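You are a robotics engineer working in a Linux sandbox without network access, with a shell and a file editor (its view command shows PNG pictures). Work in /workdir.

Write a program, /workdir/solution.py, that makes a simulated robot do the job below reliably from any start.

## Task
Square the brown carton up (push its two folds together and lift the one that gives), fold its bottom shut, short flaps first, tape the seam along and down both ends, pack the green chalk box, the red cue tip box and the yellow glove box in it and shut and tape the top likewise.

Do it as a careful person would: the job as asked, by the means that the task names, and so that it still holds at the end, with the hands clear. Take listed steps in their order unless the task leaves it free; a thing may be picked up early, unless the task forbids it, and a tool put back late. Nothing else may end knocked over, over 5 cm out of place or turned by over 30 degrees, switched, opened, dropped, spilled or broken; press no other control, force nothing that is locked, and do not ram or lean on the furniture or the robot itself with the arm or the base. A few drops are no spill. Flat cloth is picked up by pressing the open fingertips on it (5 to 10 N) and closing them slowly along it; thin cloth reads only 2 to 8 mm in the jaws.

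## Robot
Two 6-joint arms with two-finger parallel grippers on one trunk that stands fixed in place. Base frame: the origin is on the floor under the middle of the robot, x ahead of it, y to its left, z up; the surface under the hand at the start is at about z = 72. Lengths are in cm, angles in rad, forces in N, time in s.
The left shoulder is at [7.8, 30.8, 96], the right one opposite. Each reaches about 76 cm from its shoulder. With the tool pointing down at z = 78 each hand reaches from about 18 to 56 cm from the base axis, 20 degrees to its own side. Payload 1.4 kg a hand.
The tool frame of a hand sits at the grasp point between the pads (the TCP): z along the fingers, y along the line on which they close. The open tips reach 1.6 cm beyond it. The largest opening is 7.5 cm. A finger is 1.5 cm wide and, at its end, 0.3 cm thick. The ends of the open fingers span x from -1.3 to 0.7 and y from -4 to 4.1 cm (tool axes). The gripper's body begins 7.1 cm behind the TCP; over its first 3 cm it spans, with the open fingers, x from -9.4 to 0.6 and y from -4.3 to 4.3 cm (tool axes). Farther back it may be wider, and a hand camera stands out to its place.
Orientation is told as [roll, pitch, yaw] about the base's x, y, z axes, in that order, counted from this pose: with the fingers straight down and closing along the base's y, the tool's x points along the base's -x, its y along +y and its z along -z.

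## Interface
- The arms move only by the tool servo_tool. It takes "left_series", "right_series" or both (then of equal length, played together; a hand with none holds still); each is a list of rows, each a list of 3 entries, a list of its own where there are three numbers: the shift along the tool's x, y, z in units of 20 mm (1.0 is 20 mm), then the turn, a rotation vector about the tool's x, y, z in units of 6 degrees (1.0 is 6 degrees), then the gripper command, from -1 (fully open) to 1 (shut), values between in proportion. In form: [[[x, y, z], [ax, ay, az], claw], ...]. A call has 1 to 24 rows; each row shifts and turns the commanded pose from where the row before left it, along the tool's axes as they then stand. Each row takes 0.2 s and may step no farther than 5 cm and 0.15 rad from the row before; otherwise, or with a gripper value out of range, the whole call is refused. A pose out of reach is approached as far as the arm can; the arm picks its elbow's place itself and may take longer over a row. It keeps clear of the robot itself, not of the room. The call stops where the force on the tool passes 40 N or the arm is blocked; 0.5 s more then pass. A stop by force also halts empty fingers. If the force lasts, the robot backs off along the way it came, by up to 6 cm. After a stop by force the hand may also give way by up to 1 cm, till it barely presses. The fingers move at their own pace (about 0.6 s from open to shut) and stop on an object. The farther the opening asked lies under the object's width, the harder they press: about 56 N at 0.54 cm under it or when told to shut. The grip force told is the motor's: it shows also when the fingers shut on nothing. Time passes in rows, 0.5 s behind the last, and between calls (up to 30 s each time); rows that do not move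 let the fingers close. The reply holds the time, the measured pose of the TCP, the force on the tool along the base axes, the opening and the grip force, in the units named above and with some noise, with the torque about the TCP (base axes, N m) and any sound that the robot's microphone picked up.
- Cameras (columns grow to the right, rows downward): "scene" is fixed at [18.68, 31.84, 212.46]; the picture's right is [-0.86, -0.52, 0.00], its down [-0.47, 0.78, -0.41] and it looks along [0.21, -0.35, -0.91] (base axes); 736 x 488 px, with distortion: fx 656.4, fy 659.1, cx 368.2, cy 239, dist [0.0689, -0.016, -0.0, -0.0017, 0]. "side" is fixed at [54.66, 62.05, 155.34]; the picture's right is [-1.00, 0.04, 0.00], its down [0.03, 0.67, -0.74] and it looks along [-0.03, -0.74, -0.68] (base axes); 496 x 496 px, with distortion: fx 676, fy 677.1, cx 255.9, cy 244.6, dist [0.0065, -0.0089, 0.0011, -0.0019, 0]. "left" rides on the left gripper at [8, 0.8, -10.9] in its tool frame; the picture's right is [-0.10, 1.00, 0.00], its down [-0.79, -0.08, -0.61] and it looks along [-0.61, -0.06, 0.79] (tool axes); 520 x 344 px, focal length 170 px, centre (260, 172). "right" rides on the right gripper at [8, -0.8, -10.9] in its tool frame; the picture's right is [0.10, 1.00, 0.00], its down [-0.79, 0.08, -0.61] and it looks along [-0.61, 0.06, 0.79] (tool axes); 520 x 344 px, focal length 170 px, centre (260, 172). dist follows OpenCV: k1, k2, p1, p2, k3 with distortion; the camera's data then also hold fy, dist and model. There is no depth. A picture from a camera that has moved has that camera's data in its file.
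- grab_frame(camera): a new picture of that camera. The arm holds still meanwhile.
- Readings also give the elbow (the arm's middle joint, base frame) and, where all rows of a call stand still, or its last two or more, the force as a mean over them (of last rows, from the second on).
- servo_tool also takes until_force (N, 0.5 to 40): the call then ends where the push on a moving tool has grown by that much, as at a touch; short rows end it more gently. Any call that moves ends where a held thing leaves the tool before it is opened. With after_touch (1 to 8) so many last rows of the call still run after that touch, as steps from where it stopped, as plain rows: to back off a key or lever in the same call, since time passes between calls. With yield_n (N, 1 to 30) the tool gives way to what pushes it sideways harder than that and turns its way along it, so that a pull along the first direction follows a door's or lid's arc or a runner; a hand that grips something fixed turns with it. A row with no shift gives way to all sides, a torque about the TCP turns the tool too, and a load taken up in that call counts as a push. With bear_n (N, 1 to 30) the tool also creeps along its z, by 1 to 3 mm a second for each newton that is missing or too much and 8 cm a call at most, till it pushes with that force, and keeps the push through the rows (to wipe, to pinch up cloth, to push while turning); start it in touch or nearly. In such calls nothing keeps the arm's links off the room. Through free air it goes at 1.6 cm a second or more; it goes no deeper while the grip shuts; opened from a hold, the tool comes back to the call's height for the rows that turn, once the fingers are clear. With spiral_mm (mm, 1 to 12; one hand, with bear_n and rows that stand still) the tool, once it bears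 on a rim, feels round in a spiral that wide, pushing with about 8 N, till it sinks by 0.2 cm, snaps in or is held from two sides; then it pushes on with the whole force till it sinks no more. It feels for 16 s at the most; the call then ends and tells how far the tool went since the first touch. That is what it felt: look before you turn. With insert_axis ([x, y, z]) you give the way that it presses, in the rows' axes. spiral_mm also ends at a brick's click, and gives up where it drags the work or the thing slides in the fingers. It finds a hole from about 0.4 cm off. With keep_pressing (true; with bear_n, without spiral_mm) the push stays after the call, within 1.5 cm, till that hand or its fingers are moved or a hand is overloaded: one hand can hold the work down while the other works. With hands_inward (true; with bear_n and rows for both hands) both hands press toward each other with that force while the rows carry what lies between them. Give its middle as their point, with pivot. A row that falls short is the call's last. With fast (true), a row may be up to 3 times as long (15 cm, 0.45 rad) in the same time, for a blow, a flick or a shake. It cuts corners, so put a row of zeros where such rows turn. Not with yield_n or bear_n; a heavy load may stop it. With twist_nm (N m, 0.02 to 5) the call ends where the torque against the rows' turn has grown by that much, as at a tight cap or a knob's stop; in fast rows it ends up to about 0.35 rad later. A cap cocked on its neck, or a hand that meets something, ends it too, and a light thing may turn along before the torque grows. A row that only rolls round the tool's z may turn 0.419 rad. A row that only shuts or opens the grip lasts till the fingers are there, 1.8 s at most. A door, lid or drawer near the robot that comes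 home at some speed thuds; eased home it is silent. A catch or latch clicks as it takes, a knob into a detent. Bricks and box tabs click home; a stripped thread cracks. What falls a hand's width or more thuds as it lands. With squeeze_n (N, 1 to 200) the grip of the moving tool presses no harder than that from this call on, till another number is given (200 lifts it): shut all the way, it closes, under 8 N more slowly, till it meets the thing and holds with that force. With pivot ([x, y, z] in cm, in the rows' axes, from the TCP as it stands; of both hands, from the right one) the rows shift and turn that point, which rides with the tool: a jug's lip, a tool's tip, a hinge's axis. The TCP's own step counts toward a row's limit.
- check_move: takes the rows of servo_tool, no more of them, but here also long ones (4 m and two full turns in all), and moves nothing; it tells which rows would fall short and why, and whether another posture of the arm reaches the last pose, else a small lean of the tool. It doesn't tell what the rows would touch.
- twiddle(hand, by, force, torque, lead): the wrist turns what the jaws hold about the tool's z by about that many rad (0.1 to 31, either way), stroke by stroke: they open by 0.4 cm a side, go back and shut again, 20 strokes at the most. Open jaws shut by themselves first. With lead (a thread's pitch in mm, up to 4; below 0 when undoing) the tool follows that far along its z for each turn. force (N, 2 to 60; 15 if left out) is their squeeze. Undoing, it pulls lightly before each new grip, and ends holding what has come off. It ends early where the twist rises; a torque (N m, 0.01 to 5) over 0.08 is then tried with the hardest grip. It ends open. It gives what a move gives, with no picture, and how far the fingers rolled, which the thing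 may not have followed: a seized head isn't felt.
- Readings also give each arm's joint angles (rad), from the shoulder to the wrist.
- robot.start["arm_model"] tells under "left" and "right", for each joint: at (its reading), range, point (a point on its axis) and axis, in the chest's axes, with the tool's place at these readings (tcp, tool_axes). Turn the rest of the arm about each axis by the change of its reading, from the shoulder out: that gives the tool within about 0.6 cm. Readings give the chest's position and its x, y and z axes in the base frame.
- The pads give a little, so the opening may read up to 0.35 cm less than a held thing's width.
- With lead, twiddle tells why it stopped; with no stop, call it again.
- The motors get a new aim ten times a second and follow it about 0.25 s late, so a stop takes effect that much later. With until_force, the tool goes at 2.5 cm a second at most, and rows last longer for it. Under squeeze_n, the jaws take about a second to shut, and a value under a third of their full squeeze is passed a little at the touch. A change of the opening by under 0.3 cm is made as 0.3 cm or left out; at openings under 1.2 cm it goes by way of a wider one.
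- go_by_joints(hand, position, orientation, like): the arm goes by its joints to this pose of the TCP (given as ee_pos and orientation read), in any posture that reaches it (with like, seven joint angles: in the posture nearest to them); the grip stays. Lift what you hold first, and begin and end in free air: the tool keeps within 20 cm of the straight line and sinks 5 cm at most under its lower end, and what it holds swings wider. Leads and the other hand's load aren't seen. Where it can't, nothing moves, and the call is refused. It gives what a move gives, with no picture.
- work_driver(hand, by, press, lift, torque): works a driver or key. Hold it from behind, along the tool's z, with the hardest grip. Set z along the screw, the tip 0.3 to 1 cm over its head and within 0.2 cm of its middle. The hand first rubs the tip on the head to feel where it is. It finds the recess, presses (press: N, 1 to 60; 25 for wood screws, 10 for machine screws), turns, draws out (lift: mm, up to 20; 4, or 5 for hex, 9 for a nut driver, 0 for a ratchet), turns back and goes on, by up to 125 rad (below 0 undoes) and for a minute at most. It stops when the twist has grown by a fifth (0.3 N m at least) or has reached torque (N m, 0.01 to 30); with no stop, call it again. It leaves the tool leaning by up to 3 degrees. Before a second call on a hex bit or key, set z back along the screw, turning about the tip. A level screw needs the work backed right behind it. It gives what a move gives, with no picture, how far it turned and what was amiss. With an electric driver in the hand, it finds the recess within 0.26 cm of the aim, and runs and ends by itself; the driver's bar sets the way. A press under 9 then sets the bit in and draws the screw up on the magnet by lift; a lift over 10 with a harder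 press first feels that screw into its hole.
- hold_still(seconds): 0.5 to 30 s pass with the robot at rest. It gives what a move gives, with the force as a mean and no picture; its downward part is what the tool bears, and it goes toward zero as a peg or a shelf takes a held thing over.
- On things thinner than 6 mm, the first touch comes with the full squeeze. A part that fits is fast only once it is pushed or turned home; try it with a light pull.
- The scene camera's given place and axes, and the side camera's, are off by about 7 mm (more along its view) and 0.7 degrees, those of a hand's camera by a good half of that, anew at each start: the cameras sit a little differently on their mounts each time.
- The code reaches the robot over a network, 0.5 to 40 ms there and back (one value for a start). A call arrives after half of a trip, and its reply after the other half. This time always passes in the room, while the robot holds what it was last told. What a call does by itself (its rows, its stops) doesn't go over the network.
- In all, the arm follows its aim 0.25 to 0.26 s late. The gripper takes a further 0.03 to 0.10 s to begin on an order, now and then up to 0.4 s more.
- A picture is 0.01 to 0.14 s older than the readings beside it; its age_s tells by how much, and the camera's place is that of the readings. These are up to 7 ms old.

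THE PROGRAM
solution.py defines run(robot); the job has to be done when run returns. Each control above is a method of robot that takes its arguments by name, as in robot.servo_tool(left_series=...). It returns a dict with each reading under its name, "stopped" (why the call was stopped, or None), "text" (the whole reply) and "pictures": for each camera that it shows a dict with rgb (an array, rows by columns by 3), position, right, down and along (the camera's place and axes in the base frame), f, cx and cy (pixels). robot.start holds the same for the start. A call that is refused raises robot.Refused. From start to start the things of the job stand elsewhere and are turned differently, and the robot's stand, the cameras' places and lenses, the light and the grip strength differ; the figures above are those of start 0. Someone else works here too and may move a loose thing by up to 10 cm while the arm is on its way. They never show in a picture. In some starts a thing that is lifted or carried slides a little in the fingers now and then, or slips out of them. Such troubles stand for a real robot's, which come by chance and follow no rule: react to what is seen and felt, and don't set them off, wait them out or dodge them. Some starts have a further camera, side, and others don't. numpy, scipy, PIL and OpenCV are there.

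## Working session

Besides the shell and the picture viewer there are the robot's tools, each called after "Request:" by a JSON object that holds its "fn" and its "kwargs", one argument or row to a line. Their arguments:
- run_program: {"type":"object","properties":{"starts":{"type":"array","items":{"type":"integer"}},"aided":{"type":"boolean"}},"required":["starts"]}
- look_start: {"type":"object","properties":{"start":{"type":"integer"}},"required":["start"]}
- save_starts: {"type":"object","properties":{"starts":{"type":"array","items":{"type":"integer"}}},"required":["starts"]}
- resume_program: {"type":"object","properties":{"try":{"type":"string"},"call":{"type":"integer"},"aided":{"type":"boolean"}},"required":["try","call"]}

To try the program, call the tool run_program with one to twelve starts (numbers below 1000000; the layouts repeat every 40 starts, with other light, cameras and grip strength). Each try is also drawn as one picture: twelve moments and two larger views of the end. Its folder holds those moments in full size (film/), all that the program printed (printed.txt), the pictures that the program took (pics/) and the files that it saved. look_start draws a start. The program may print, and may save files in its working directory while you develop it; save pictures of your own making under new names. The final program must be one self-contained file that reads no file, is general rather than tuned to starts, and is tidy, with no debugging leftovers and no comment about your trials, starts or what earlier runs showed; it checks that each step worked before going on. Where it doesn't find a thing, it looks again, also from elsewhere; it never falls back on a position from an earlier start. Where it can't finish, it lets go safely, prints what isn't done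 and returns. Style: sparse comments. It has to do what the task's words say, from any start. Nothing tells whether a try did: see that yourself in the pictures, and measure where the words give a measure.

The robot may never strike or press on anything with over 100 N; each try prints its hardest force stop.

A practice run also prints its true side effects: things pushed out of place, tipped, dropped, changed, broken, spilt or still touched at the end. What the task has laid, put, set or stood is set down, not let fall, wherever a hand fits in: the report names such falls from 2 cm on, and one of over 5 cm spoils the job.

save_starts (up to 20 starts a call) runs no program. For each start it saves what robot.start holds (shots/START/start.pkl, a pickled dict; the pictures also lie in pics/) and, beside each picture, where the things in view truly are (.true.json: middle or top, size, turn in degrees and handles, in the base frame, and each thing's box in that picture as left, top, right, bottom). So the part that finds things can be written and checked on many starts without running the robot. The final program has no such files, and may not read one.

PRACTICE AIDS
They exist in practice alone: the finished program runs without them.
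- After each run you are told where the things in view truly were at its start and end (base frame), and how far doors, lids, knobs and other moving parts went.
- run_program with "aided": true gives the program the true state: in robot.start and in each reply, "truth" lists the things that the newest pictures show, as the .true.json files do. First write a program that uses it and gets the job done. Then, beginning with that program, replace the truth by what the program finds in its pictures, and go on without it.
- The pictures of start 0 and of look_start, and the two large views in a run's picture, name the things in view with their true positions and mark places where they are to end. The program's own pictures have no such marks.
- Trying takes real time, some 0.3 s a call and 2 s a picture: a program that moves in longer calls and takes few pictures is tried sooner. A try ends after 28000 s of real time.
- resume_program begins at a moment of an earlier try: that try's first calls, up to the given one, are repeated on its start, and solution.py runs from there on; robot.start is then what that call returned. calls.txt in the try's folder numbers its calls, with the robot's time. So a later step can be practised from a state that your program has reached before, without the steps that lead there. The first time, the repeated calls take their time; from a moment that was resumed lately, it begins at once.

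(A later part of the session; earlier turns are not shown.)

```bash
cd /workdir; cat src/f_steps.py
```

```text
# ---------------------------------------------------------------- opening the carton

# A step as planned: the least room it leaves, where the hands begin, the action, and the room that a lone hand takes.
Plan = namedtuple('Plan', 'room ready act sweep cost', defaults=(NOTHING, 0))
FREE = Way(force=0 * Z)


def lone(options, ready, act):
    return Plan(options.room[0], ready, act, np.vstack([hulls[0] for hulls in options.hulls]), options.cost[0])


def better(plans):
    return max(plans, key=lambda plan: worth(plan.room) - plan.cost)


def dragging(carton, goal, blocks):
    """Both hands press on the flat carton and draw it toward a pose."""
    options, tracks = {}, {}
    poses, up = [carton.but(x) for x in [carton.x[:3]] + carton.toward(goal, 4)], 15 * np.sin(carton.x[3] * DEG) * Z
    for h, along in (('left', (-8, -3, 2)), ('right', (12, 17, 22))):
        R = tacky(cone(-Z, (15, 35, 55), 8))
        i, s, t = combinations(range(len(R)), along, (-3.5, 3.5))
        spots = np.c_[s, t, np.interp(s, [-11, 4], [.8, 1.3])]
        tracks[h] = R[i], [tcp(place(pose.at, pose.axes, spots), R[i], -Z) for pose in poses]
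        options[h] = rate(h, [Stage(P + 1.2 * Z, R[i], blocks, 0, -9 * Z) for P in tracks[h][1][::2]],
                          .03 * abs(s - 7.5 + 12 * -SIDE[h]) + R[i, 2, 2] + 1)
    *picks, spare = pair(options['left'], options['right'], [(k, k) for k in range(3)])
    tracks = {h: (tracks[h][0][i], np.array(tracks[h][1])[:, i]) for h, i in zip(HANDS, picks)}

    def act(arms):
        arms.move(step=1, **{h: Way(P[0] + Z) for h, (_, P) in tracks.items()})
        arms.move(step=.4, **{h: Way(P[0], force=-9 * Z) for h, (_, P) in tracks.items()})
        arms.move(step=.7, **{h: [Way(q, force=-9 * Z + 4.5 * (q - p) / max(norm(q - p), .5)) for p, q in zip(P, P[1:])]
                              for h, (_, P) in tracks.items()})
        arms.move(**{h: [Way(force=-6 * Z), Way(P[-1] + Z, force=0 * Z), Way(P[-1] + 4 * Z + up)] for h, (_, P) in tracks.items()})
        return poses[-1]

    return Plan(spare, {h: Way(P[0] + 3 * Z + up, R, 0) for h, (R, P) in tracks.items()}, act)


def near_fold(carton, angle):
    e = carton.axes[:, 0]
    return carton.at + 11 * e + .4 * Z + 15 * tilted(e, Z, angle)


def strength(h, P, R, push):
    """How hard a hand can push before its joints lag too far."""
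    return MOST_LEAD / norm(spring(h, chain(h, joints(h, P, R)[0]), push + 0 * P), axis=-1)


def shoved(carton):
    return carton.but(carton.x[:2] + 1.8 * carton.axes[:2, 0])


def squaring(flat, blocks, higher=0, squeeze=32):
    """The left fingertips shove the carton against the right ones, and these lift the fold that gives.

    That takes least force with the tips' leading edges level with the creases. So the tips stand on the table, leaning
    as far as puts those edges there, and the right ones then stay in the notch that opens at their fold."""
    carton, (e, t, _) = shoved(flat), flat.axes.T
    L = cone(-Z, (25, 35, 45, 55), 24)
    lead, low, vague = nose(L, e, .8)
    far = carton.at - 11 * e + low[:, None] * Z - lead
    bears = strength('left', far, L, e) + 5
    stop = rate('left', [Stage(far - 3.8 * e + Z, L, blocks), Stage(far - e + Z, L, blocks + carton.but(85, 3).blocks(), 0, 24 * e)],
                10 * np.maximum(abs(low - .38) - .06, 0) + 8 * vague + np.maximum(squeeze - bears, 0) / 3)
    lean, side, roll = combinations((12, 18, 24, 30, 36), np.arange(-40, 41, 10), np.arange(0, 360, 15))
    R = {a: frame(tilted(tilted(-Z, -e, np.interp(a, [20, 60], [1, 0]) * (lean - 12) + 12), t, side), x=tilted(-t, -e, roll))
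         for a in (2, 14, 20, 30, 40, 55, 70, 82)}
    lead, over, vague = nose(R[2], -e, 1.3)
    close, edge = carton.at + 26 * e + over[:, None] * Z - lead, apply(np.swapaxes(R[2], 1, 2), lead)
    P = {a: near_fold(carton, a) - .2 * Z * (a > 25) - apply(R[a], edge) for a in R}
    pushes = strength('right', P[14], R[14], -e)
    lift = rate('right', [Stage(close + .8 * Z, R[2], blocks), Stage(P[14], R[14], blocks, 0, -28 * e)]
                + [Stage(P[a], R[a], blocks) for a in (40, 82)],
                8 * vague + 10 * np.maximum(abs(over - .92 - higher) - .05, 0) + abs(side) / 100
                + np.maximum(squeeze - pushes, 0) / 3)
    i, j, spare = pair(stop, lift, [(0, 0)] + [(1, k) for k in range(4)])
    first, folds = {'left': L[i], 'right': R[2][j]}, {'left': far[i], 'right': close[j]}
    feet, squeeze = {'left': far[i] - 3.8 * e, 'right': close[j]}, min(squeeze, bears[i], pushes[j])

    def act(arms):
        def given():
            tips = [p + Q @ (first[h].T @ (carton.at + s * e - folds[h])) for h, s in (('left', -11), ('right', 26))
                    for p, Q in [arms.pose(h)]]
            return 37 - norm(tips[0] - tips[1])

        def press(up, left, right):
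            arms.move(step=.5, left=Way(force=left * e - 6 * Z), right=Way(start + up * Z, force=-right * (e + .08 * Z)))

        def arc(*stations):
            pushes = [f * unit(carton.at - 11 * e - near_fold(carton, a)) for a, f in stations]
            arms.move(step=1, left=[Way(force=-.9 * (push @ e) * e - 5 * Z) for push in pushes],
                      right=[Way(P[a][j] + start - close[j], R[a][j], force=push) for (a, _), push in zip(stations, pushes)])

        arms.move(step=1, **{h: Way(p + 1.6 * Z) for h, p in feet.items()})
        arms.move(step=.3, **{h: Way(p + .1 * Z, force=-4 * Z) for h, p in feet.items()})
        error = {h: arms.pose(h)[0] - p for h, p in feet.items()}
        if max(abs(error[h][2]) for h in HANDS) > 1.2:
            raise Trouble('a fingertip has not come down on the table')
        shove = far[i] + error['left'] * Z + (error['right'] @ e) * e
        arms.move(step=.4, left=[Way(shove, force=4 * e - 4.5 * Z), Way(force=11 * e - 5 * Z)], right=[Way(), Way(force=-3 * e - 4 * Z)])
        start = arms.pose('right')[0] - .5 * e
        arms.move(left=Way(force=13 * e - 5 * Z), right=Way(start, force=-13 * e - 4 * Z))
        before = given()
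        if before > 3.5:
            raise Trouble('a fingertip has slipped over its fold')
        press(1.5, 15, 17)
        press(3, 20, 24)
        more = [np.clip(37 - norm(arms.read[h + '_force']), 0, max(squeeze - 24, 0)) for h in HANDS]
        press(3, 20 + more[0], 24 + more[1])
        arms.wait(2.5)
        arc((20, 22), (30, 15), (40, 12))
        if not 1.4 < given() - before < 3.7:
            arms.move(step=1, left=[Way(), FREE], right=[Way(start + .5 * Z, first['right'], force=-10 * e), FREE])
            raise Trouble('the folds do not give')
        arc((55, 9), (70, 7), (82, 5))
        arms.wait(3)
        arc((70, 2), (55, 1), (40, 0))
        arms.move(left=Way(far[i] - 2.3 * e + 3 * Z, force=0 * Z), right=Way(P[30][j] + 3.5 * e, R[40][j]))
        return carton.but(30, 3)

    cost = stop.cost[stop.index == i][0] + lift.cost[lift.index == j][0]
    return Plan(min(spare, max(2.2 - .6 * cost, -1)), {h: Way(feet[h] + 4 * Z, first[h], 0) for h in HANDS}, act)


def on_end_wall(carton, R, angle, gap):
    """The TCP for a finger that leans on the near end wall, or on the fold above it while the wall overhangs."""
    e = carton.axes[:, 0]
    finger = np.maximum(angle, np.arctan2(-R[..., 2, 2], -R[..., 2] @ e) / DEG)
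    return tcp(near_fold(carton, angle) - 1.8 * tilted(e, Z, finger) + gap * tilted(-Z, e, finger), R)


def overfolding(carton, blocks):
    """The left hand pins a flap while the right one pushes the walls past square, so that they stay square."""
    (e, t, _), rest = carton.axes.T, min(carton.x[3], 80)
    L, off = near(frame(t - Z, x=e), 32)
    i, along = combinations(range(len(L)), (-2, 1, 4))
    L, pins = L[i], tcp(carton.at + along[:, None] * e - 11.2 * t + .4 * Z, L[i], -Z)
    walls = blocks + carton.but(rest, 3).blocks()
    pin = rate('left', [Stage(pins + 1.2 * Z - 5 * L[..., 2], L, walls),
                        Stage(pins + 1.2 * Z, L, walls + carton.but(137, 3).blocks(), 0, -10 * Z)], off[i] + abs(along - 1) / 15)
    lean, side, roll = combinations((9, 20, 30), np.arange(-30, 31, 10), (-15, 0, 15, 30, 45))
    R = frame(tilted(tilted(-Z, -e, lean), t, side), x=tilted(-t, -e, roll))
    push = rate('right', [Stage(on_end_wall(carton, R, a, gap), R, blocks + carton.but(a, 3).blocks())
                          for a, gap in ((rest, 3), (90, 2), (112, 2), (135, 2))], lean / 60 + abs(side) / 50 + abs(roll) / 90)
    i, j, spare = pair(pin, push, [(0, 0)] + [(1, k) for k in range(4)])
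    L, pin, R = L[i], pins[i], R[j]

    def arc(angles, force):
        return [Way(on_end_wall(carton, R, a, .5), force=force * tilted(Z, -e, max(a, 90))) for a in angles]

    def act(arms):
        arms.move(step=1.2, left=Way(pin + Z), right=Way(on_end_wall(carton, R, rest, 1)))
        arms.move(step=.4, left=Way(pin, force=-10 * Z))
        arms.move(step=1.2, right=arc(np.linspace(rest + 5, 135, 12), 3))
        arms.wait(6)
        arms.move(step=1.5, right=arc(range(125, 74, -10), 0) + [Way(on_end_wall(carton, R, 75, 3) + 2 * Z)])
        arms.move(left=[Way(pin + Z, force=0 * Z), Way(pin + Z - 5 * L[:, 2])])
        return carton.but(87, 3)

    return Plan(spare, {'left': Way(pin + Z - 5 * L[:, 2], L, 0), 'right': Way(on_end_wall(carton, R, rest, 3), R, 0)}, act)


def carry(arms, h, ways):
    """Pinch a flap at the first way, take it through the others and let go."""
    arms.move(step=1.5, **{h: ways[0]})
    arms.grip(h, 0, 25)
    if arms.width(h) > 1.5:
        raise Trouble('the fingers have not closed on the flap')
    arms.move(step=1, swing=.06, **{h: ways[1:-2]})
    arms.move(step=.5, swing=.05, **{h: ways[-2:]})
    arms.grip(h, 3.5)
    arms.withdraw(h)


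def standing_up(carton, goal, blocks, safe):
    """One hand takes an end flap, tips the carton up, bottom uppermost, and drags it square toward the goal.

    With the fingers' linkage uppermost the hand has to lean far, or that would run into the flap above."""
    (e, t, _), plans = carton.axes.T, []
    corners = SIGNS[:, 1:] * [11.4, 12.55, 7.7] @ carton.axes.T
    edges = np.vstack([(corners + corners[np.arange(8) ^ k]) / 2 for k in (0, 1, 2, 4)])
    for h in HANDS:
        g, whole = SIDE[h], wrap(goal[2] - carton.x[2], 180)
        yaws = np.unique(np.r_[whole * np.linspace(0, 1, 6), (whole - 180 * np.sign(whole)) * np.linspace(0, 1, 6)])
        k, yaw, share, aside = combinations(range(5), yaws, (1, .5, 0), (0, -4, 4))
        lean, flip = vec(30, 45, 60, 60, 68)[k], vec(1, 1, 1, -1, -1)[k]
        R = frame(tilted(-Z, t, lean), y=flip[:, None] * e)
        pinch = g * 11 * e + 7 / np.tan(carton.x[3] * DEG) * e - 9.6 * t - .7 * Z
        end = carton.at + share[:, None] * (vec(*goal[:2], TABLE) - carton.at) + aside[:, None] * t
        drag = g * np.cross(heading(carton.x[2] + yaw), Z)

        def pose(angle, at, up):
            Q = turn(Z, yaw * np.clip((angle - 40) / 50, 0, 1)) @ turn(-e, angle)
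            return at + (12.55 * np.sin(angle * DEG) + 7.7 * np.cos(angle * DEG) + up) * Z, Q

        poses = [pose(a, carton.at + (end - 4 * drag - carton.at) * a / 90, max(a - 78, 0) / 8) for a in range(0, 91, 10)]
        poses += [pose(90, end - 4 * drag, 0), pose(90, end + 2 * drag, 0)]
        P, Rs = [m + Q @ pinch for m, Q in poses], [Q @ R for _, Q in poses]
        swept = np.concatenate([place(m, Q, edges) for m, Q in poses[2::2] + poses[-1:]], 1)
        cost = (norm(end[:, :2] - goal[:2], axis=1) / 2 + abs(wrap(yaw - whole, 180)) / 8 + vec(.5, 0, .5, 2, 1.5)[k]
                + 15 * intrusion(swept, blocks[1:]) + 30 * np.maximum(-safe(swept[:, -len(edges):]), 0))
        options = rate(h, [Stage(P[0] - 7 * R[..., 2], R, blocks + carton.blocks(), 5)]
                       + [Stage(P[n], Rs[n], blocks) for n in (0, 3, 6, 9, 10, 11)], cost, 1)
        i = options.index[0]
        ways = [Way(p[i], Q[i]) for p, Q in zip(P, Rs)]

        def act(arms, h=h, ways=ways, x=(*end[i, :2], goal[2] + wrap(yaw[i] - whole, 180))):
            carry(arms, h, ways)
            return carton.tipped().but(x)

        plans.append(lone(options, {h: Way(ways[0].p - 7 * R[i, :, 2], R[i], 5)}, act))
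    return better(plans)


def shifting(carton, goal, blocks, safe):
    """One hand takes a standing flap and drags the carton toward the goal, at last in the way that squares it."""
    plans, whole, goal = [], wrap(goal[2] - carton.x[2], 180), vec(*goal[:2], TABLE)
    flaps = [k for k in range(4) if abs(carton.x[4 + k]) < 25]
    squares = 0 if carton.upright or carton.x[4:6].min() > 30 else -1 if carton.x[3] > 5 else 1
    for h in HANDS:
        for k in flaps:
            d = carton.side(k)[0]
            lean, flip, share, turned = combinations(np.arange(-60, 61, 15), (1, -1), (1, .6, .3, 0), np.linspace(0, 1, 5))
            R = frame(tilted(-Z, np.cross(d, Z), lean), y=flip[:, None] * d)
            pinch = tcp(carton.on_flap(k, carton.x[4 + k], 4.5, .1)[0], R) - carton.at
            end, yaw = carton.at + share[:, None] * (goal - carton.at), whole * turned
            drag = turn(Z, yaw) @ np.cross(d, Z) * squares * (1.5 if k < 2 else -1)
            poses = [(carton.at + (end - 4 * drag - carton.at) * u, turn(Z, yaw * u)) for u in np.linspace(0, 1, 5)]
            poses += [(end + u * drag, turn(Z, yaw)) for u in (0, 1.5)]
            P, Rs = [m + apply(Q, pinch) for m, Q in poses], [Q @ R for _, Q in poses]
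            passed = [np.c_[m[:, :2], carton.x[2] + bearing(Q[..., 0])] for m, Q in poses[1:]]
            cost = (norm(end - goal, axis=1) / 2 + abs(yaw - whole) / 8 + abs(lean) / 60 + 2 * abs(squares) * (k < 2)
                    + 15 * carton.meeting(passed, blocks[1:]) + 30 * np.maximum(-safe(carton.outline(passed[-1])), 0))
            options = rate(h, [Stage(P[0] - back * R[..., 2], R, blocks + carton.blocks(), 4.5) for back in (5, 0)]
                           + [Stage(P[n], Rs[n], blocks) for n in (2, 4, 6)], cost, 1)
            i = options.index[0]
            ways = [Way(p[i], Q[i]) for p, Q in zip(P, Rs)]

            def act(arms, h=h, ways=ways, x=(*end[i, :2], carton.x[2] + yaw[i])):
                carry(arms, h, ways)
                return carton.but(x)

            plans.append(lone(options, {h: Way(ways[0].p - 5 * R[i, :, 2], R[i], 4.5)}, act))
    if not plans:
        raise Trouble('no flap stands up to drag the carton by')
    return better(plans)


# ---------------------------------------------------------------- folding and taping

def bend(arms, h, d, at, first=0, backed=True):
    """Push a flap in along its arc, as hard as its crease asks for; the other hand bears against that."""
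    force = 4
    for angle in np.linspace(first, 90, 2 + int(85 - first) // 15)[1:]:
        way, face, along = at(angle), tilted(d, Z, angle), tilted(Z, -d, angle)
        push = -face if way.force is None else way.force
        for _ in range(4):
            arms.move(step=.7, **{h: way._replace(force=force * push), OTHER[h]: Way(force=-force * backed * (push @ d) * d)})
< truncated lines 264-394 >
...blocks + carton.but([90] * 4, 4).blocks()

    def gun(along, up, pitch, forward=0, down=0):
        point, R = top + along * u + up * Z, frame(-v, x=tilted(-u, -Z, pitch)) @ hold[1]
        return Way(point - R @ roller, R, None, forward * u - down * Z, point)

    path = ((-15, 1, 84), (-14.5, -3.3, 84), (-12.5, 1.6, 84), (-5, 1.6, 78), (0, 1.6, 68), (4, 1.6, 60), (9, 1.6, 50),
            (13, 1, 46), (12.6, -3, 46), (12.6, -3, 64), (15.5, -3, 64), (16.5, 7, 64))
    right = rate('right', [Stage(*gun(*at)[:2], blocks + [PLATE], 2, 0 * Z, gun_load(hold).balls) for at in path])
    twist, lean, flip = combinations(np.arange(-40, 41, 10), np.arange(-50, 51, 10), (1, -1))
    across = heading(bearing(v) + twist)
    A, B = frame(tilted(-Z, np.cross(across, Z), lean), y=flip[:, None] * across), tacky(cone(-Z, (25, 35, 45, 55)))
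    a, b = tcp(top + 7 * u, A, -Z), tcp(top + 2 * u + 5.5 * v, B, -Z)
    beside = rate('left', [Stage(b + 3 * Z, B, shut), Stage(b + 1.2 * Z, B, shut, 0, -20 * Z)], B[:, 2, 2] + 1, 200)
    j, _, second = pair(beside, right, [(0, 3), (0, len(path) - 1)] + [(1, k) for k in range(3, len(path))])
    B, b, swing = B[j], b[j], rotvec(np.swapaxes(A, 1, 2) @ B[j])
    both = rate('left', [Stage(a + 6.5 * Z, A, shut, 6), Stage(a + 1.2 * Z, A, shut, 6, -16 * Z)]
                + [Stage(a + k * (b - a) + 3 * Z, A @ turn(swing, k / DEG), shut) for k in (.25, .5, .75)],
                abs(twist) / 50 + abs(lean) / 80 + (abs(A[:, 2, 0]) > .55) + norm(swing, axis=1) / 4, 150)
    i, _, first = pair(both, right, [(0, 0), (0, 3), (2, 3), (3, 3), (4, 3)] + [(1, k) for k in range(4)])
    A, a, slant = A[i], a[i], np.cos(twist[i] * DEG)
    wide = np.clip((17.3 - 15 * np.sin(carton.x[6:].min() * DEG)) / slant, 5, 7.5)

    def act(arms):
        def roll(*places):
            arms.move(step=.6, right=[gun(*at) for at in places])
            p, R = arms.pose('right')
            return (p + R @ roller - top) @ np.array([u, Z]).T

        arms.move(step=.7, left=[Way(a + 2 * Z), Way(a, None, 5 / slant, -4 * Z), Way(force=-16 * Z)])
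        if arms.pose('left')[0][2] > a[2] + 1.5:
            raise Trouble('the long flaps do not go down')
        wall = roll((-14.5, -3.3, 84), (-12.6, -3.3, 84), (-12.6, -3.3, 84, 4.5), (-12.6, -.8, 84, 4.5))[0]
        for height in np.arange(0, 3.7, .4):
            along, up = roll((-12.6, height, 84, 4.5))
            if along > wall + 1.1:
                break
        level = roll((along + .5, up, 82, 0, 4), (along + .5, up, 82, 0, 7))[1]
        if level < -.3:
            raise Trouble('the roller has not come up onto the carton')
        level = np.clip(level, .8, 2.2)
        roll((-5, level, 78, 1, 7))
        arms.move(left=[Way(a + 3 * Z + v, force=0 * Z), Way(b + 2.5 * Z, B, 0)])
        arms.move(step=.6, left=[Way(b, force=-3 * Z), Way(force=-20 * Z)])
        roll((9, level, 50, 1, 7), (11, level, 46, 1, 5), (12.4, level, 46, 0, 3), (13.2, level - .6, 46, 0, 1),
             (13, level - 2, 46, 0, 1), (12.6, level - 2.2, 46, -4.5), (12.6, level - 4.6, 46, -4.5, 1))
        roll(*((12.7, level - 4.6, pitch, -4.5, 1) for pitch in (52, 58, 64)))
        carton.x[6:] = 90
        roll((15.5, level - 4.6, 64))
        with suppress(Trouble):
            arms.move(left=Way(b + 3 * Z, force=0 * Z))
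            arms.move(step=1.5, right=gun(16.5, 7, 64))

    return Plan(min(first, second), {'left': Way(a + 7 * Z, A, wide), 'right': gun(*path[0])}, act)


def taking(gun, blocks):
    R, P = gun.axes @ HOLD[1], gun.at + gun.axes @ HOLD[0]
    options = rate('right', [Stage(P + 7 * Z, R, blocks, 6.5), Stage(P + .6 * Z, R, blocks, 6.5), Stage(P, R, blocks[1:], 6.5),
                             Stage(P + 9 * Z, R, blocks + [PLATE], 2, 0 * Z, gun_load(HOLD).balls)])

    def act(arms):
        arms.move(step=1.5, right=Way(P + 1.5 * Z))
        arms.move(step=.5, right=Way(P))
        if arms.pose('right')[0][2] > P[2] + 1.3:
            raise Trouble('a finger has come down on the gun')
        arms.grip('right', 0)
        if not 1.2 < arms.width('right') < 2.6:
            raise Trouble('the fingers have not closed on the handle')
        arms.load['right'] = gun_load(HOLD)._replace(thing=gun, origin=Way(P, R, 5))
        arms.move(step=1, right=Way(P + 9 * Z))

    return lone(options, {'right': Way(P + 7 * Z, R, 6.5)}, act)


def press_and_drag(arms, h, p, shift, force=7):
    arms.move(step=1, **{h: Way(p + .8 * Z)})
    arms.move(step=.4, **{h: Way(p, force=-3 * Z)})
    if arms.pose(h)[0][2] < p[2] - 1.3:
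        raise Trouble('the fingertip has missed what it was to press on')
    arms.move(step=.9, **{h: [Way(force=-force * Z), Way(force=force * (.45 * unit(shift) - Z)), Way(p + shift)]})
    arms.move(**{h: [Way(force=-5 * Z), Way(p + shift + .7 * Z, force=0 * Z), Way(p + shift + 3 * Z)]})


def astray(gun, poses, goal, blocks):
    """The cost of a way on which the gun meets things or does not come to the goal."""
    return (norm(gun.middle(poses[-1]) - gun.middle(goal), axis=1) / 2 + ((poses[-1][:, 2] - goal[2]) / 20) ** 2
            + 20 * gun.meeting(poses, blocks[1:], .5))


def nudging(gun, goal, blocks):
    """Two fingertips press on the roll and drag the gun toward a pose."""
    way, out, lean, share, turned = combinations(np.arange(0, 360, 22.5), (0, 3.3, -3.3), (-28, -14, 0, 14, 28),
                                                 (1, .85, .7, .5, .25), (1, .6, .2))
    R = frame(tilted(-Z, heading(way), lean), x=heading(way))
    press = tcp(out[:, None] * heading(way) + 5.4 * Z, R, -Z)
    poses = [gun.x + u * np.c_[share, share, turned] * (goal - gun.x) for u in np.linspace(0, 1, 5)]
    Q = [turn(Z, x[:, 2] - gun.x[2]) for x in poses]
    P, R = [x * [1, 1, 0] + TABLE * Z + apply(q, press) for x, q in zip(poses, Q)], [q @ R for q in Q]
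    options = rate('right', [Stage(P[0] + 3 * Z, R[0], blocks + gun.blocks(), 6)]
                   + [Stage(P[k], R[k], blocks, 6, -8 * Z) for k in (0, 2, 4)],
                   astray(gun, poses, goal, blocks) + abs(out) / 3 + abs(lean) / 40, 1)
    ways = [Way(p[options.index[0]], r[options.index[0]]) for p, r in zip(P, R)]

    def act(arms):
        arms.move(step=1, right=Way(ways[0].p + Z))
        arms.move(step=.4, right=ways[0]._replace(force=-8 * Z))
        arms.move(step=.8, swing=.06, right=[b._replace(force=-8 * Z + 3 * (b.p - a.p) / max(norm(b.p - a.p), 1))
                                             for a, b in zip(ways, ways[1:])])
        arms.move(right=[Way(force=-5 * Z), Way(ways[-1].p + Z, force=0 * Z), Way(ways[-1].p + 3 * Z)])
        return gun.but(poses[-1][options.index[0]])

    return lone(options, {'right': Way(ways[0].p + 3 * Z, ways[0].R, 6)}, act)


def hauling(gun, goal, blocks):
    """Where the roll is out of reach, a fingertip presses on the roller's end; the gun trails it and turns as it must."""
    R, start, arm = tacky(cone(-Z, (0, 20, 35), 12)), gun.at + gun.axes @ ROLLER + 2.6 * Z, gun.axes @ (ROLLER - BALANCE) * [1, 1, 0]
    way, far, i = combinations(np.arange(0, 360, 22.5), (3, 5, 8), range(len(R)))
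    R, shift = R[i], far[:, None] * heading(way)
    yaw = gun.x[2] + np.cross(arm, shift)[:, 2] / (arm @ arm + 49) / DEG
    poses, P = np.c_[(start + shift - spin(2, yaw * DEG) @ ROLLER)[:, :2], yaw], tcp(start, R, -Z)
    under = np.maximum(3 - (abs(poses[:, :2] - PLATE[0, :2]) - PLATE[1:3].sum(0)[:2]).max(1), 0) * (goal[0] > gun.x[0] + 4)
    cost = astray(gun, [poses], goal, blocks) + 2 * under + 2 * R[:, 2, 2] + 4
    options = rate('right', [Stage(P + 2.5 * Z, R, blocks), Stage(P + Z, R, blocks + gun.blocks(), 0, -8 * Z),
                             Stage(P + shift, R, blocks, 0, -8 * Z)], cost, 1)
    i = options.index[0]

    def act(arms):
        press_and_drag(arms, 'right', P[i], shift[i])
        return gun.but(poses[i])

    return lone(options, {'right': Way(P[i] + 2.5 * Z, R[i], 0)}, act)


# The stations of the axle: along the carton, above the table, the carton's tilt, and the push downward.
SWING = (6, 11.5, 0, 0), (8, 17, 20, 0), (10.5, 22.3, 60, 0), (10.5, 22.3, 90, 0), (5, 19, 80, 0), (5, 17, 90, 0)
TOPPLE = ((-4.6, 16, 0, 0), (-4.6, 16, 0, 2), (-12, 16.1, 26, 2), (-17, 14.4, 44, 1), (-20, 12, 59, 0), (-11.5, 9, 72, 0),
          (-11, 4.3, 90, 0))


def rolling(carton, blocks):
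    """Two fingertips hold the carton by its long walls, like an axle, and roll it on by a quarter turn.

    From its flaps it is lifted and swings onto an end wall; from there it is tipped over that wall's edge."""
    u, v, options, found = carton.axes[:, 0], -carton.axes[:, 1], {}, {}
    path, long, high = (SWING, 11.4, 9.1) if isinstance(carton, Standing) else (TOPPLE, 9.1, 11.4)
    body = block((high - path[0][1]) * Z - path[0][0] * u, long * u, 7.8 * v, high * Z)

    def axle(station):
        return carton.at + station[0] * u + station[1] * Z

    def hand(R, follow, out, station, gap):
        R = turn(v, follow * station[2]) @ R
        return tcp(axle(station) + (7.8 + gap) * out, R, -out), R

    for h in HANDS:
        out = -SIDE[h] * v
        aside, lean, roll, follow = combinations(np.arange(-55, 56, 11), (-20, -12, 0, 8), np.arange(0, 360, 15), (-.4, 0, .3))
        R = turn(out, roll) @ frame(-out, x=Z) @ spin(1, lean * DEG) @ spin(0, aside * DEG)
        stages = [Stage(*hand(R, follow, out, station, gap), blocks + [body @ turn(v, station[2]).T + np.outer((1, 0, 0, 0), axle(station))],
                        0, -7 * out * (gap < 3)) for gap, stations in ((1, path), (3, (path[0], path[-1]))) for station in stations]
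        cost = abs(aside) / 100 + abs(lean + 12) / 20 + abs(follow) - follow / 2
        options[h], found[h] = rate(h, stages, cost, 100), (R, follow, out)
    *picks, spare = pair(options['left'], options['right'], [(k, k) for k in range(len(path))])
    print(*((out @ R[i]).round(2).tolist() + [follow[i]] for (R, follow, out), i in zip(found.values(), picks)), end=' ')
    found = {h: (R[i], follow[i], out) for (h, (R, follow, out)), i in zip(found.items(), picks)}

    def at(station, force, gap=0):
        return {h: Way(*hand(R, follow, out, station, gap), 0, -force * out - station[3] * Z) for h, (R, follow, out) in found.items()}

    def act(arms):
        arms.move(step=1, **at(path[0], 0, .5))
        for station in path:
            arms.move(step=.6, rows=5, **at(station, 7))
        arms.move(step=.7, **at(path[-1], 0, 3))
        return carton.tipped()

    return Plan(spare, at(path[0], 0, 3), act)


# ---------------------------------------------------------------- the boxes

def sliding(box, goal, blocks):
    """A fingertip presses on a box and drags it; it presses behind the middle lest the box tip over."""
    shift, plans = vec(*goal[:2], TABLE) - box.at, []
    pull, R = unit(shift), tacky(cone(-Z, (0, 20, 35, 45, 55, 65), 24))
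    P = tcp(box.at + box.height * Z - 1.3 * box.axes[:, 1] * np.clip(2 * pull @ box.axes[:, 1], -1, 1), R, -Z)
    for h in HANDS:
        options = rate(h, [Stage(P + 2.5 * Z, R, blocks), Stage(P + Z, R, blocks + box.blocks(), 0, -7 * Z)]
                       + [Stage(P + u * shift, R, blocks, 0, -7 * Z + 3 * pull) for u in (.5, 1)], 2 * R[:, 2, 2] + 2, 1)
        i = options.index[0]

        def act(arms, h=h, p=P[i]):
            press_and_drag(arms, h, p, shift, box.pressure)
            return box.but(goal[:2])

        plans.append(lone(options, {h: Way(P[i] + 2.5 * Z, R[i], 0)}, act))
    return better(plans)


def grasps(box, flip, lean, offset):
    """Poses of a hand that takes a box by its long sides."""
    along = flip[:, None] * box.axes[:, 0]
    return box.at + (box.height - .2) * Z + offset[:, None] * along, frame(tilted(-Z, along, lean), x=along)


def picking(options, h, box, p, R, then):
    """The plan for picking a box up; its action tells the hand and what is to follow."""
    def act(arms):
        arms.move(step=1.2, **{h: Way(p)})
        arms.grip(h, 0, 15)
        if not 2.3 < arms.width(h) < 6.3:
            raise Trouble(f'the fingers have not closed on the {box.name}')
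        spine = (box.at + box.height / 2 * Z - p + np.outer((-1, 0, 1), box.axes[:, 0]) * (box.size[0] / 2 - 2)) @ R
        arms.load[h] = Load(1.5, spine[1], np.c_[spine, [3.1] * 3], box, Way(p, R, 7.5))
        arms.move(step=1.5, **{h: Way(p + 6 * Z)})
        return h, *then

    return lone(options, {h: Way(p + 5 * Z, R, 7.5)}, act)


def lifting(box, goal, blocks):
    """A hand takes a box up so that it can set it down at the goal."""
    flip, turned, lean, offset = combinations((1, -1), (0, 180), np.arange(-40, 41, 10), (-2, 0, 2))
    (grasp, G), Q, plans = grasps(box, flip, lean, offset), turn(Z, goal[2] + turned - box.x[2]), []
    P, R = vec(*goal[:2], TABLE) + apply(Q, grasp - box.at), Q @ G
    for h in HANDS:
        options = rate(h, [Stage(p + up * Z, r, blocks, 7.5) for p, r in ((grasp, G), (P, R)) for up in (0, 7)],
                       abs(lean) / 30 + abs(offset) / 8, 1)
        i = options.index[0]
        plans.append(picking(options, h, box, grasp[i], G[i], [Way(P[i], R[i], 7.5)]))
    return better(plans)


# How far from the middle line and how high each box is to lie: two side by side, and the third across them.
SLOTS = {'green': (3.1, .8), 'red': (-3.1, .8), 'yellow': (0, 3.8)}


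def packing(carton, box, blocks):
    """A hand takes a box up so that it can lower it into the carton."""
    u, v, (aside, floor), plans = carton.side(0)[0], carton.side(2)[0], SLOTS[box.paint], []
    choices = (((-40, -30, -20, -10, 0, 10), (-2.5, 0, 2.5), (-2.4, -1.2, 0, 1.2, 2.4), (0, .5, 1)) if aside
               else ((-5, 0, 10), (2.9, 3.5), (0,), (0, 1)))
    flip, way, lean, offset, along, slant = combinations((1, -1), (1, -1), *choices)
    b, down = way[:, None] * (u if aside else v), tilted(-Z, np.sign(aside) * v, 10 if aside else 0)
    (grasp, G), R = grasps(box, flip, lean, offset), frame(tilted(down, b, lean), x=b)
    centre = apply(np.swapaxes(G, 1, 2), box.at + box.height / 2 * Z - grasp)
    slot = carton.at + aside * v + along[:, None] * u + (floor + box.height / 2 + (.9 if aside else .5)) * Z + .3 * b * (not aside)
    rise = down / down[2] - (slant * np.tan(lean * DEG))[:, None] * b
    heights = np.linspace(0, 19 - floor, 6)
    P = [slot + k * rise - apply(R, centre) for k in heights]
    corners = np.stack([slot + k * rise + end * box.size[0] / 2 * b for k in heights[:-1] for end in (1, -1)], 1)
    cost = (abs(lean) / 30 + abs(offset) / 8 + abs(along) / 5
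            + 30 * np.maximum((1 if aside else .4) - distance(corners, carton.blocks()[:8]).min(1), 0))
    walls = blocks + carton.blocks()[:8]
    for h in HANDS:
        options = rate(h, [Stage(grasp + up * Z, G, walls, 7.5) for up in (5, 0)]
                       + [Stage(p, R, walls, box.size[1]) for p in P], cost, 1)
        i = options.index[0]
        plans.append(picking(options, h, box, grasp[i], G[i], [[Way(p[i], R[i]) for p in P[::-1]]]))
    return better(plans)
```

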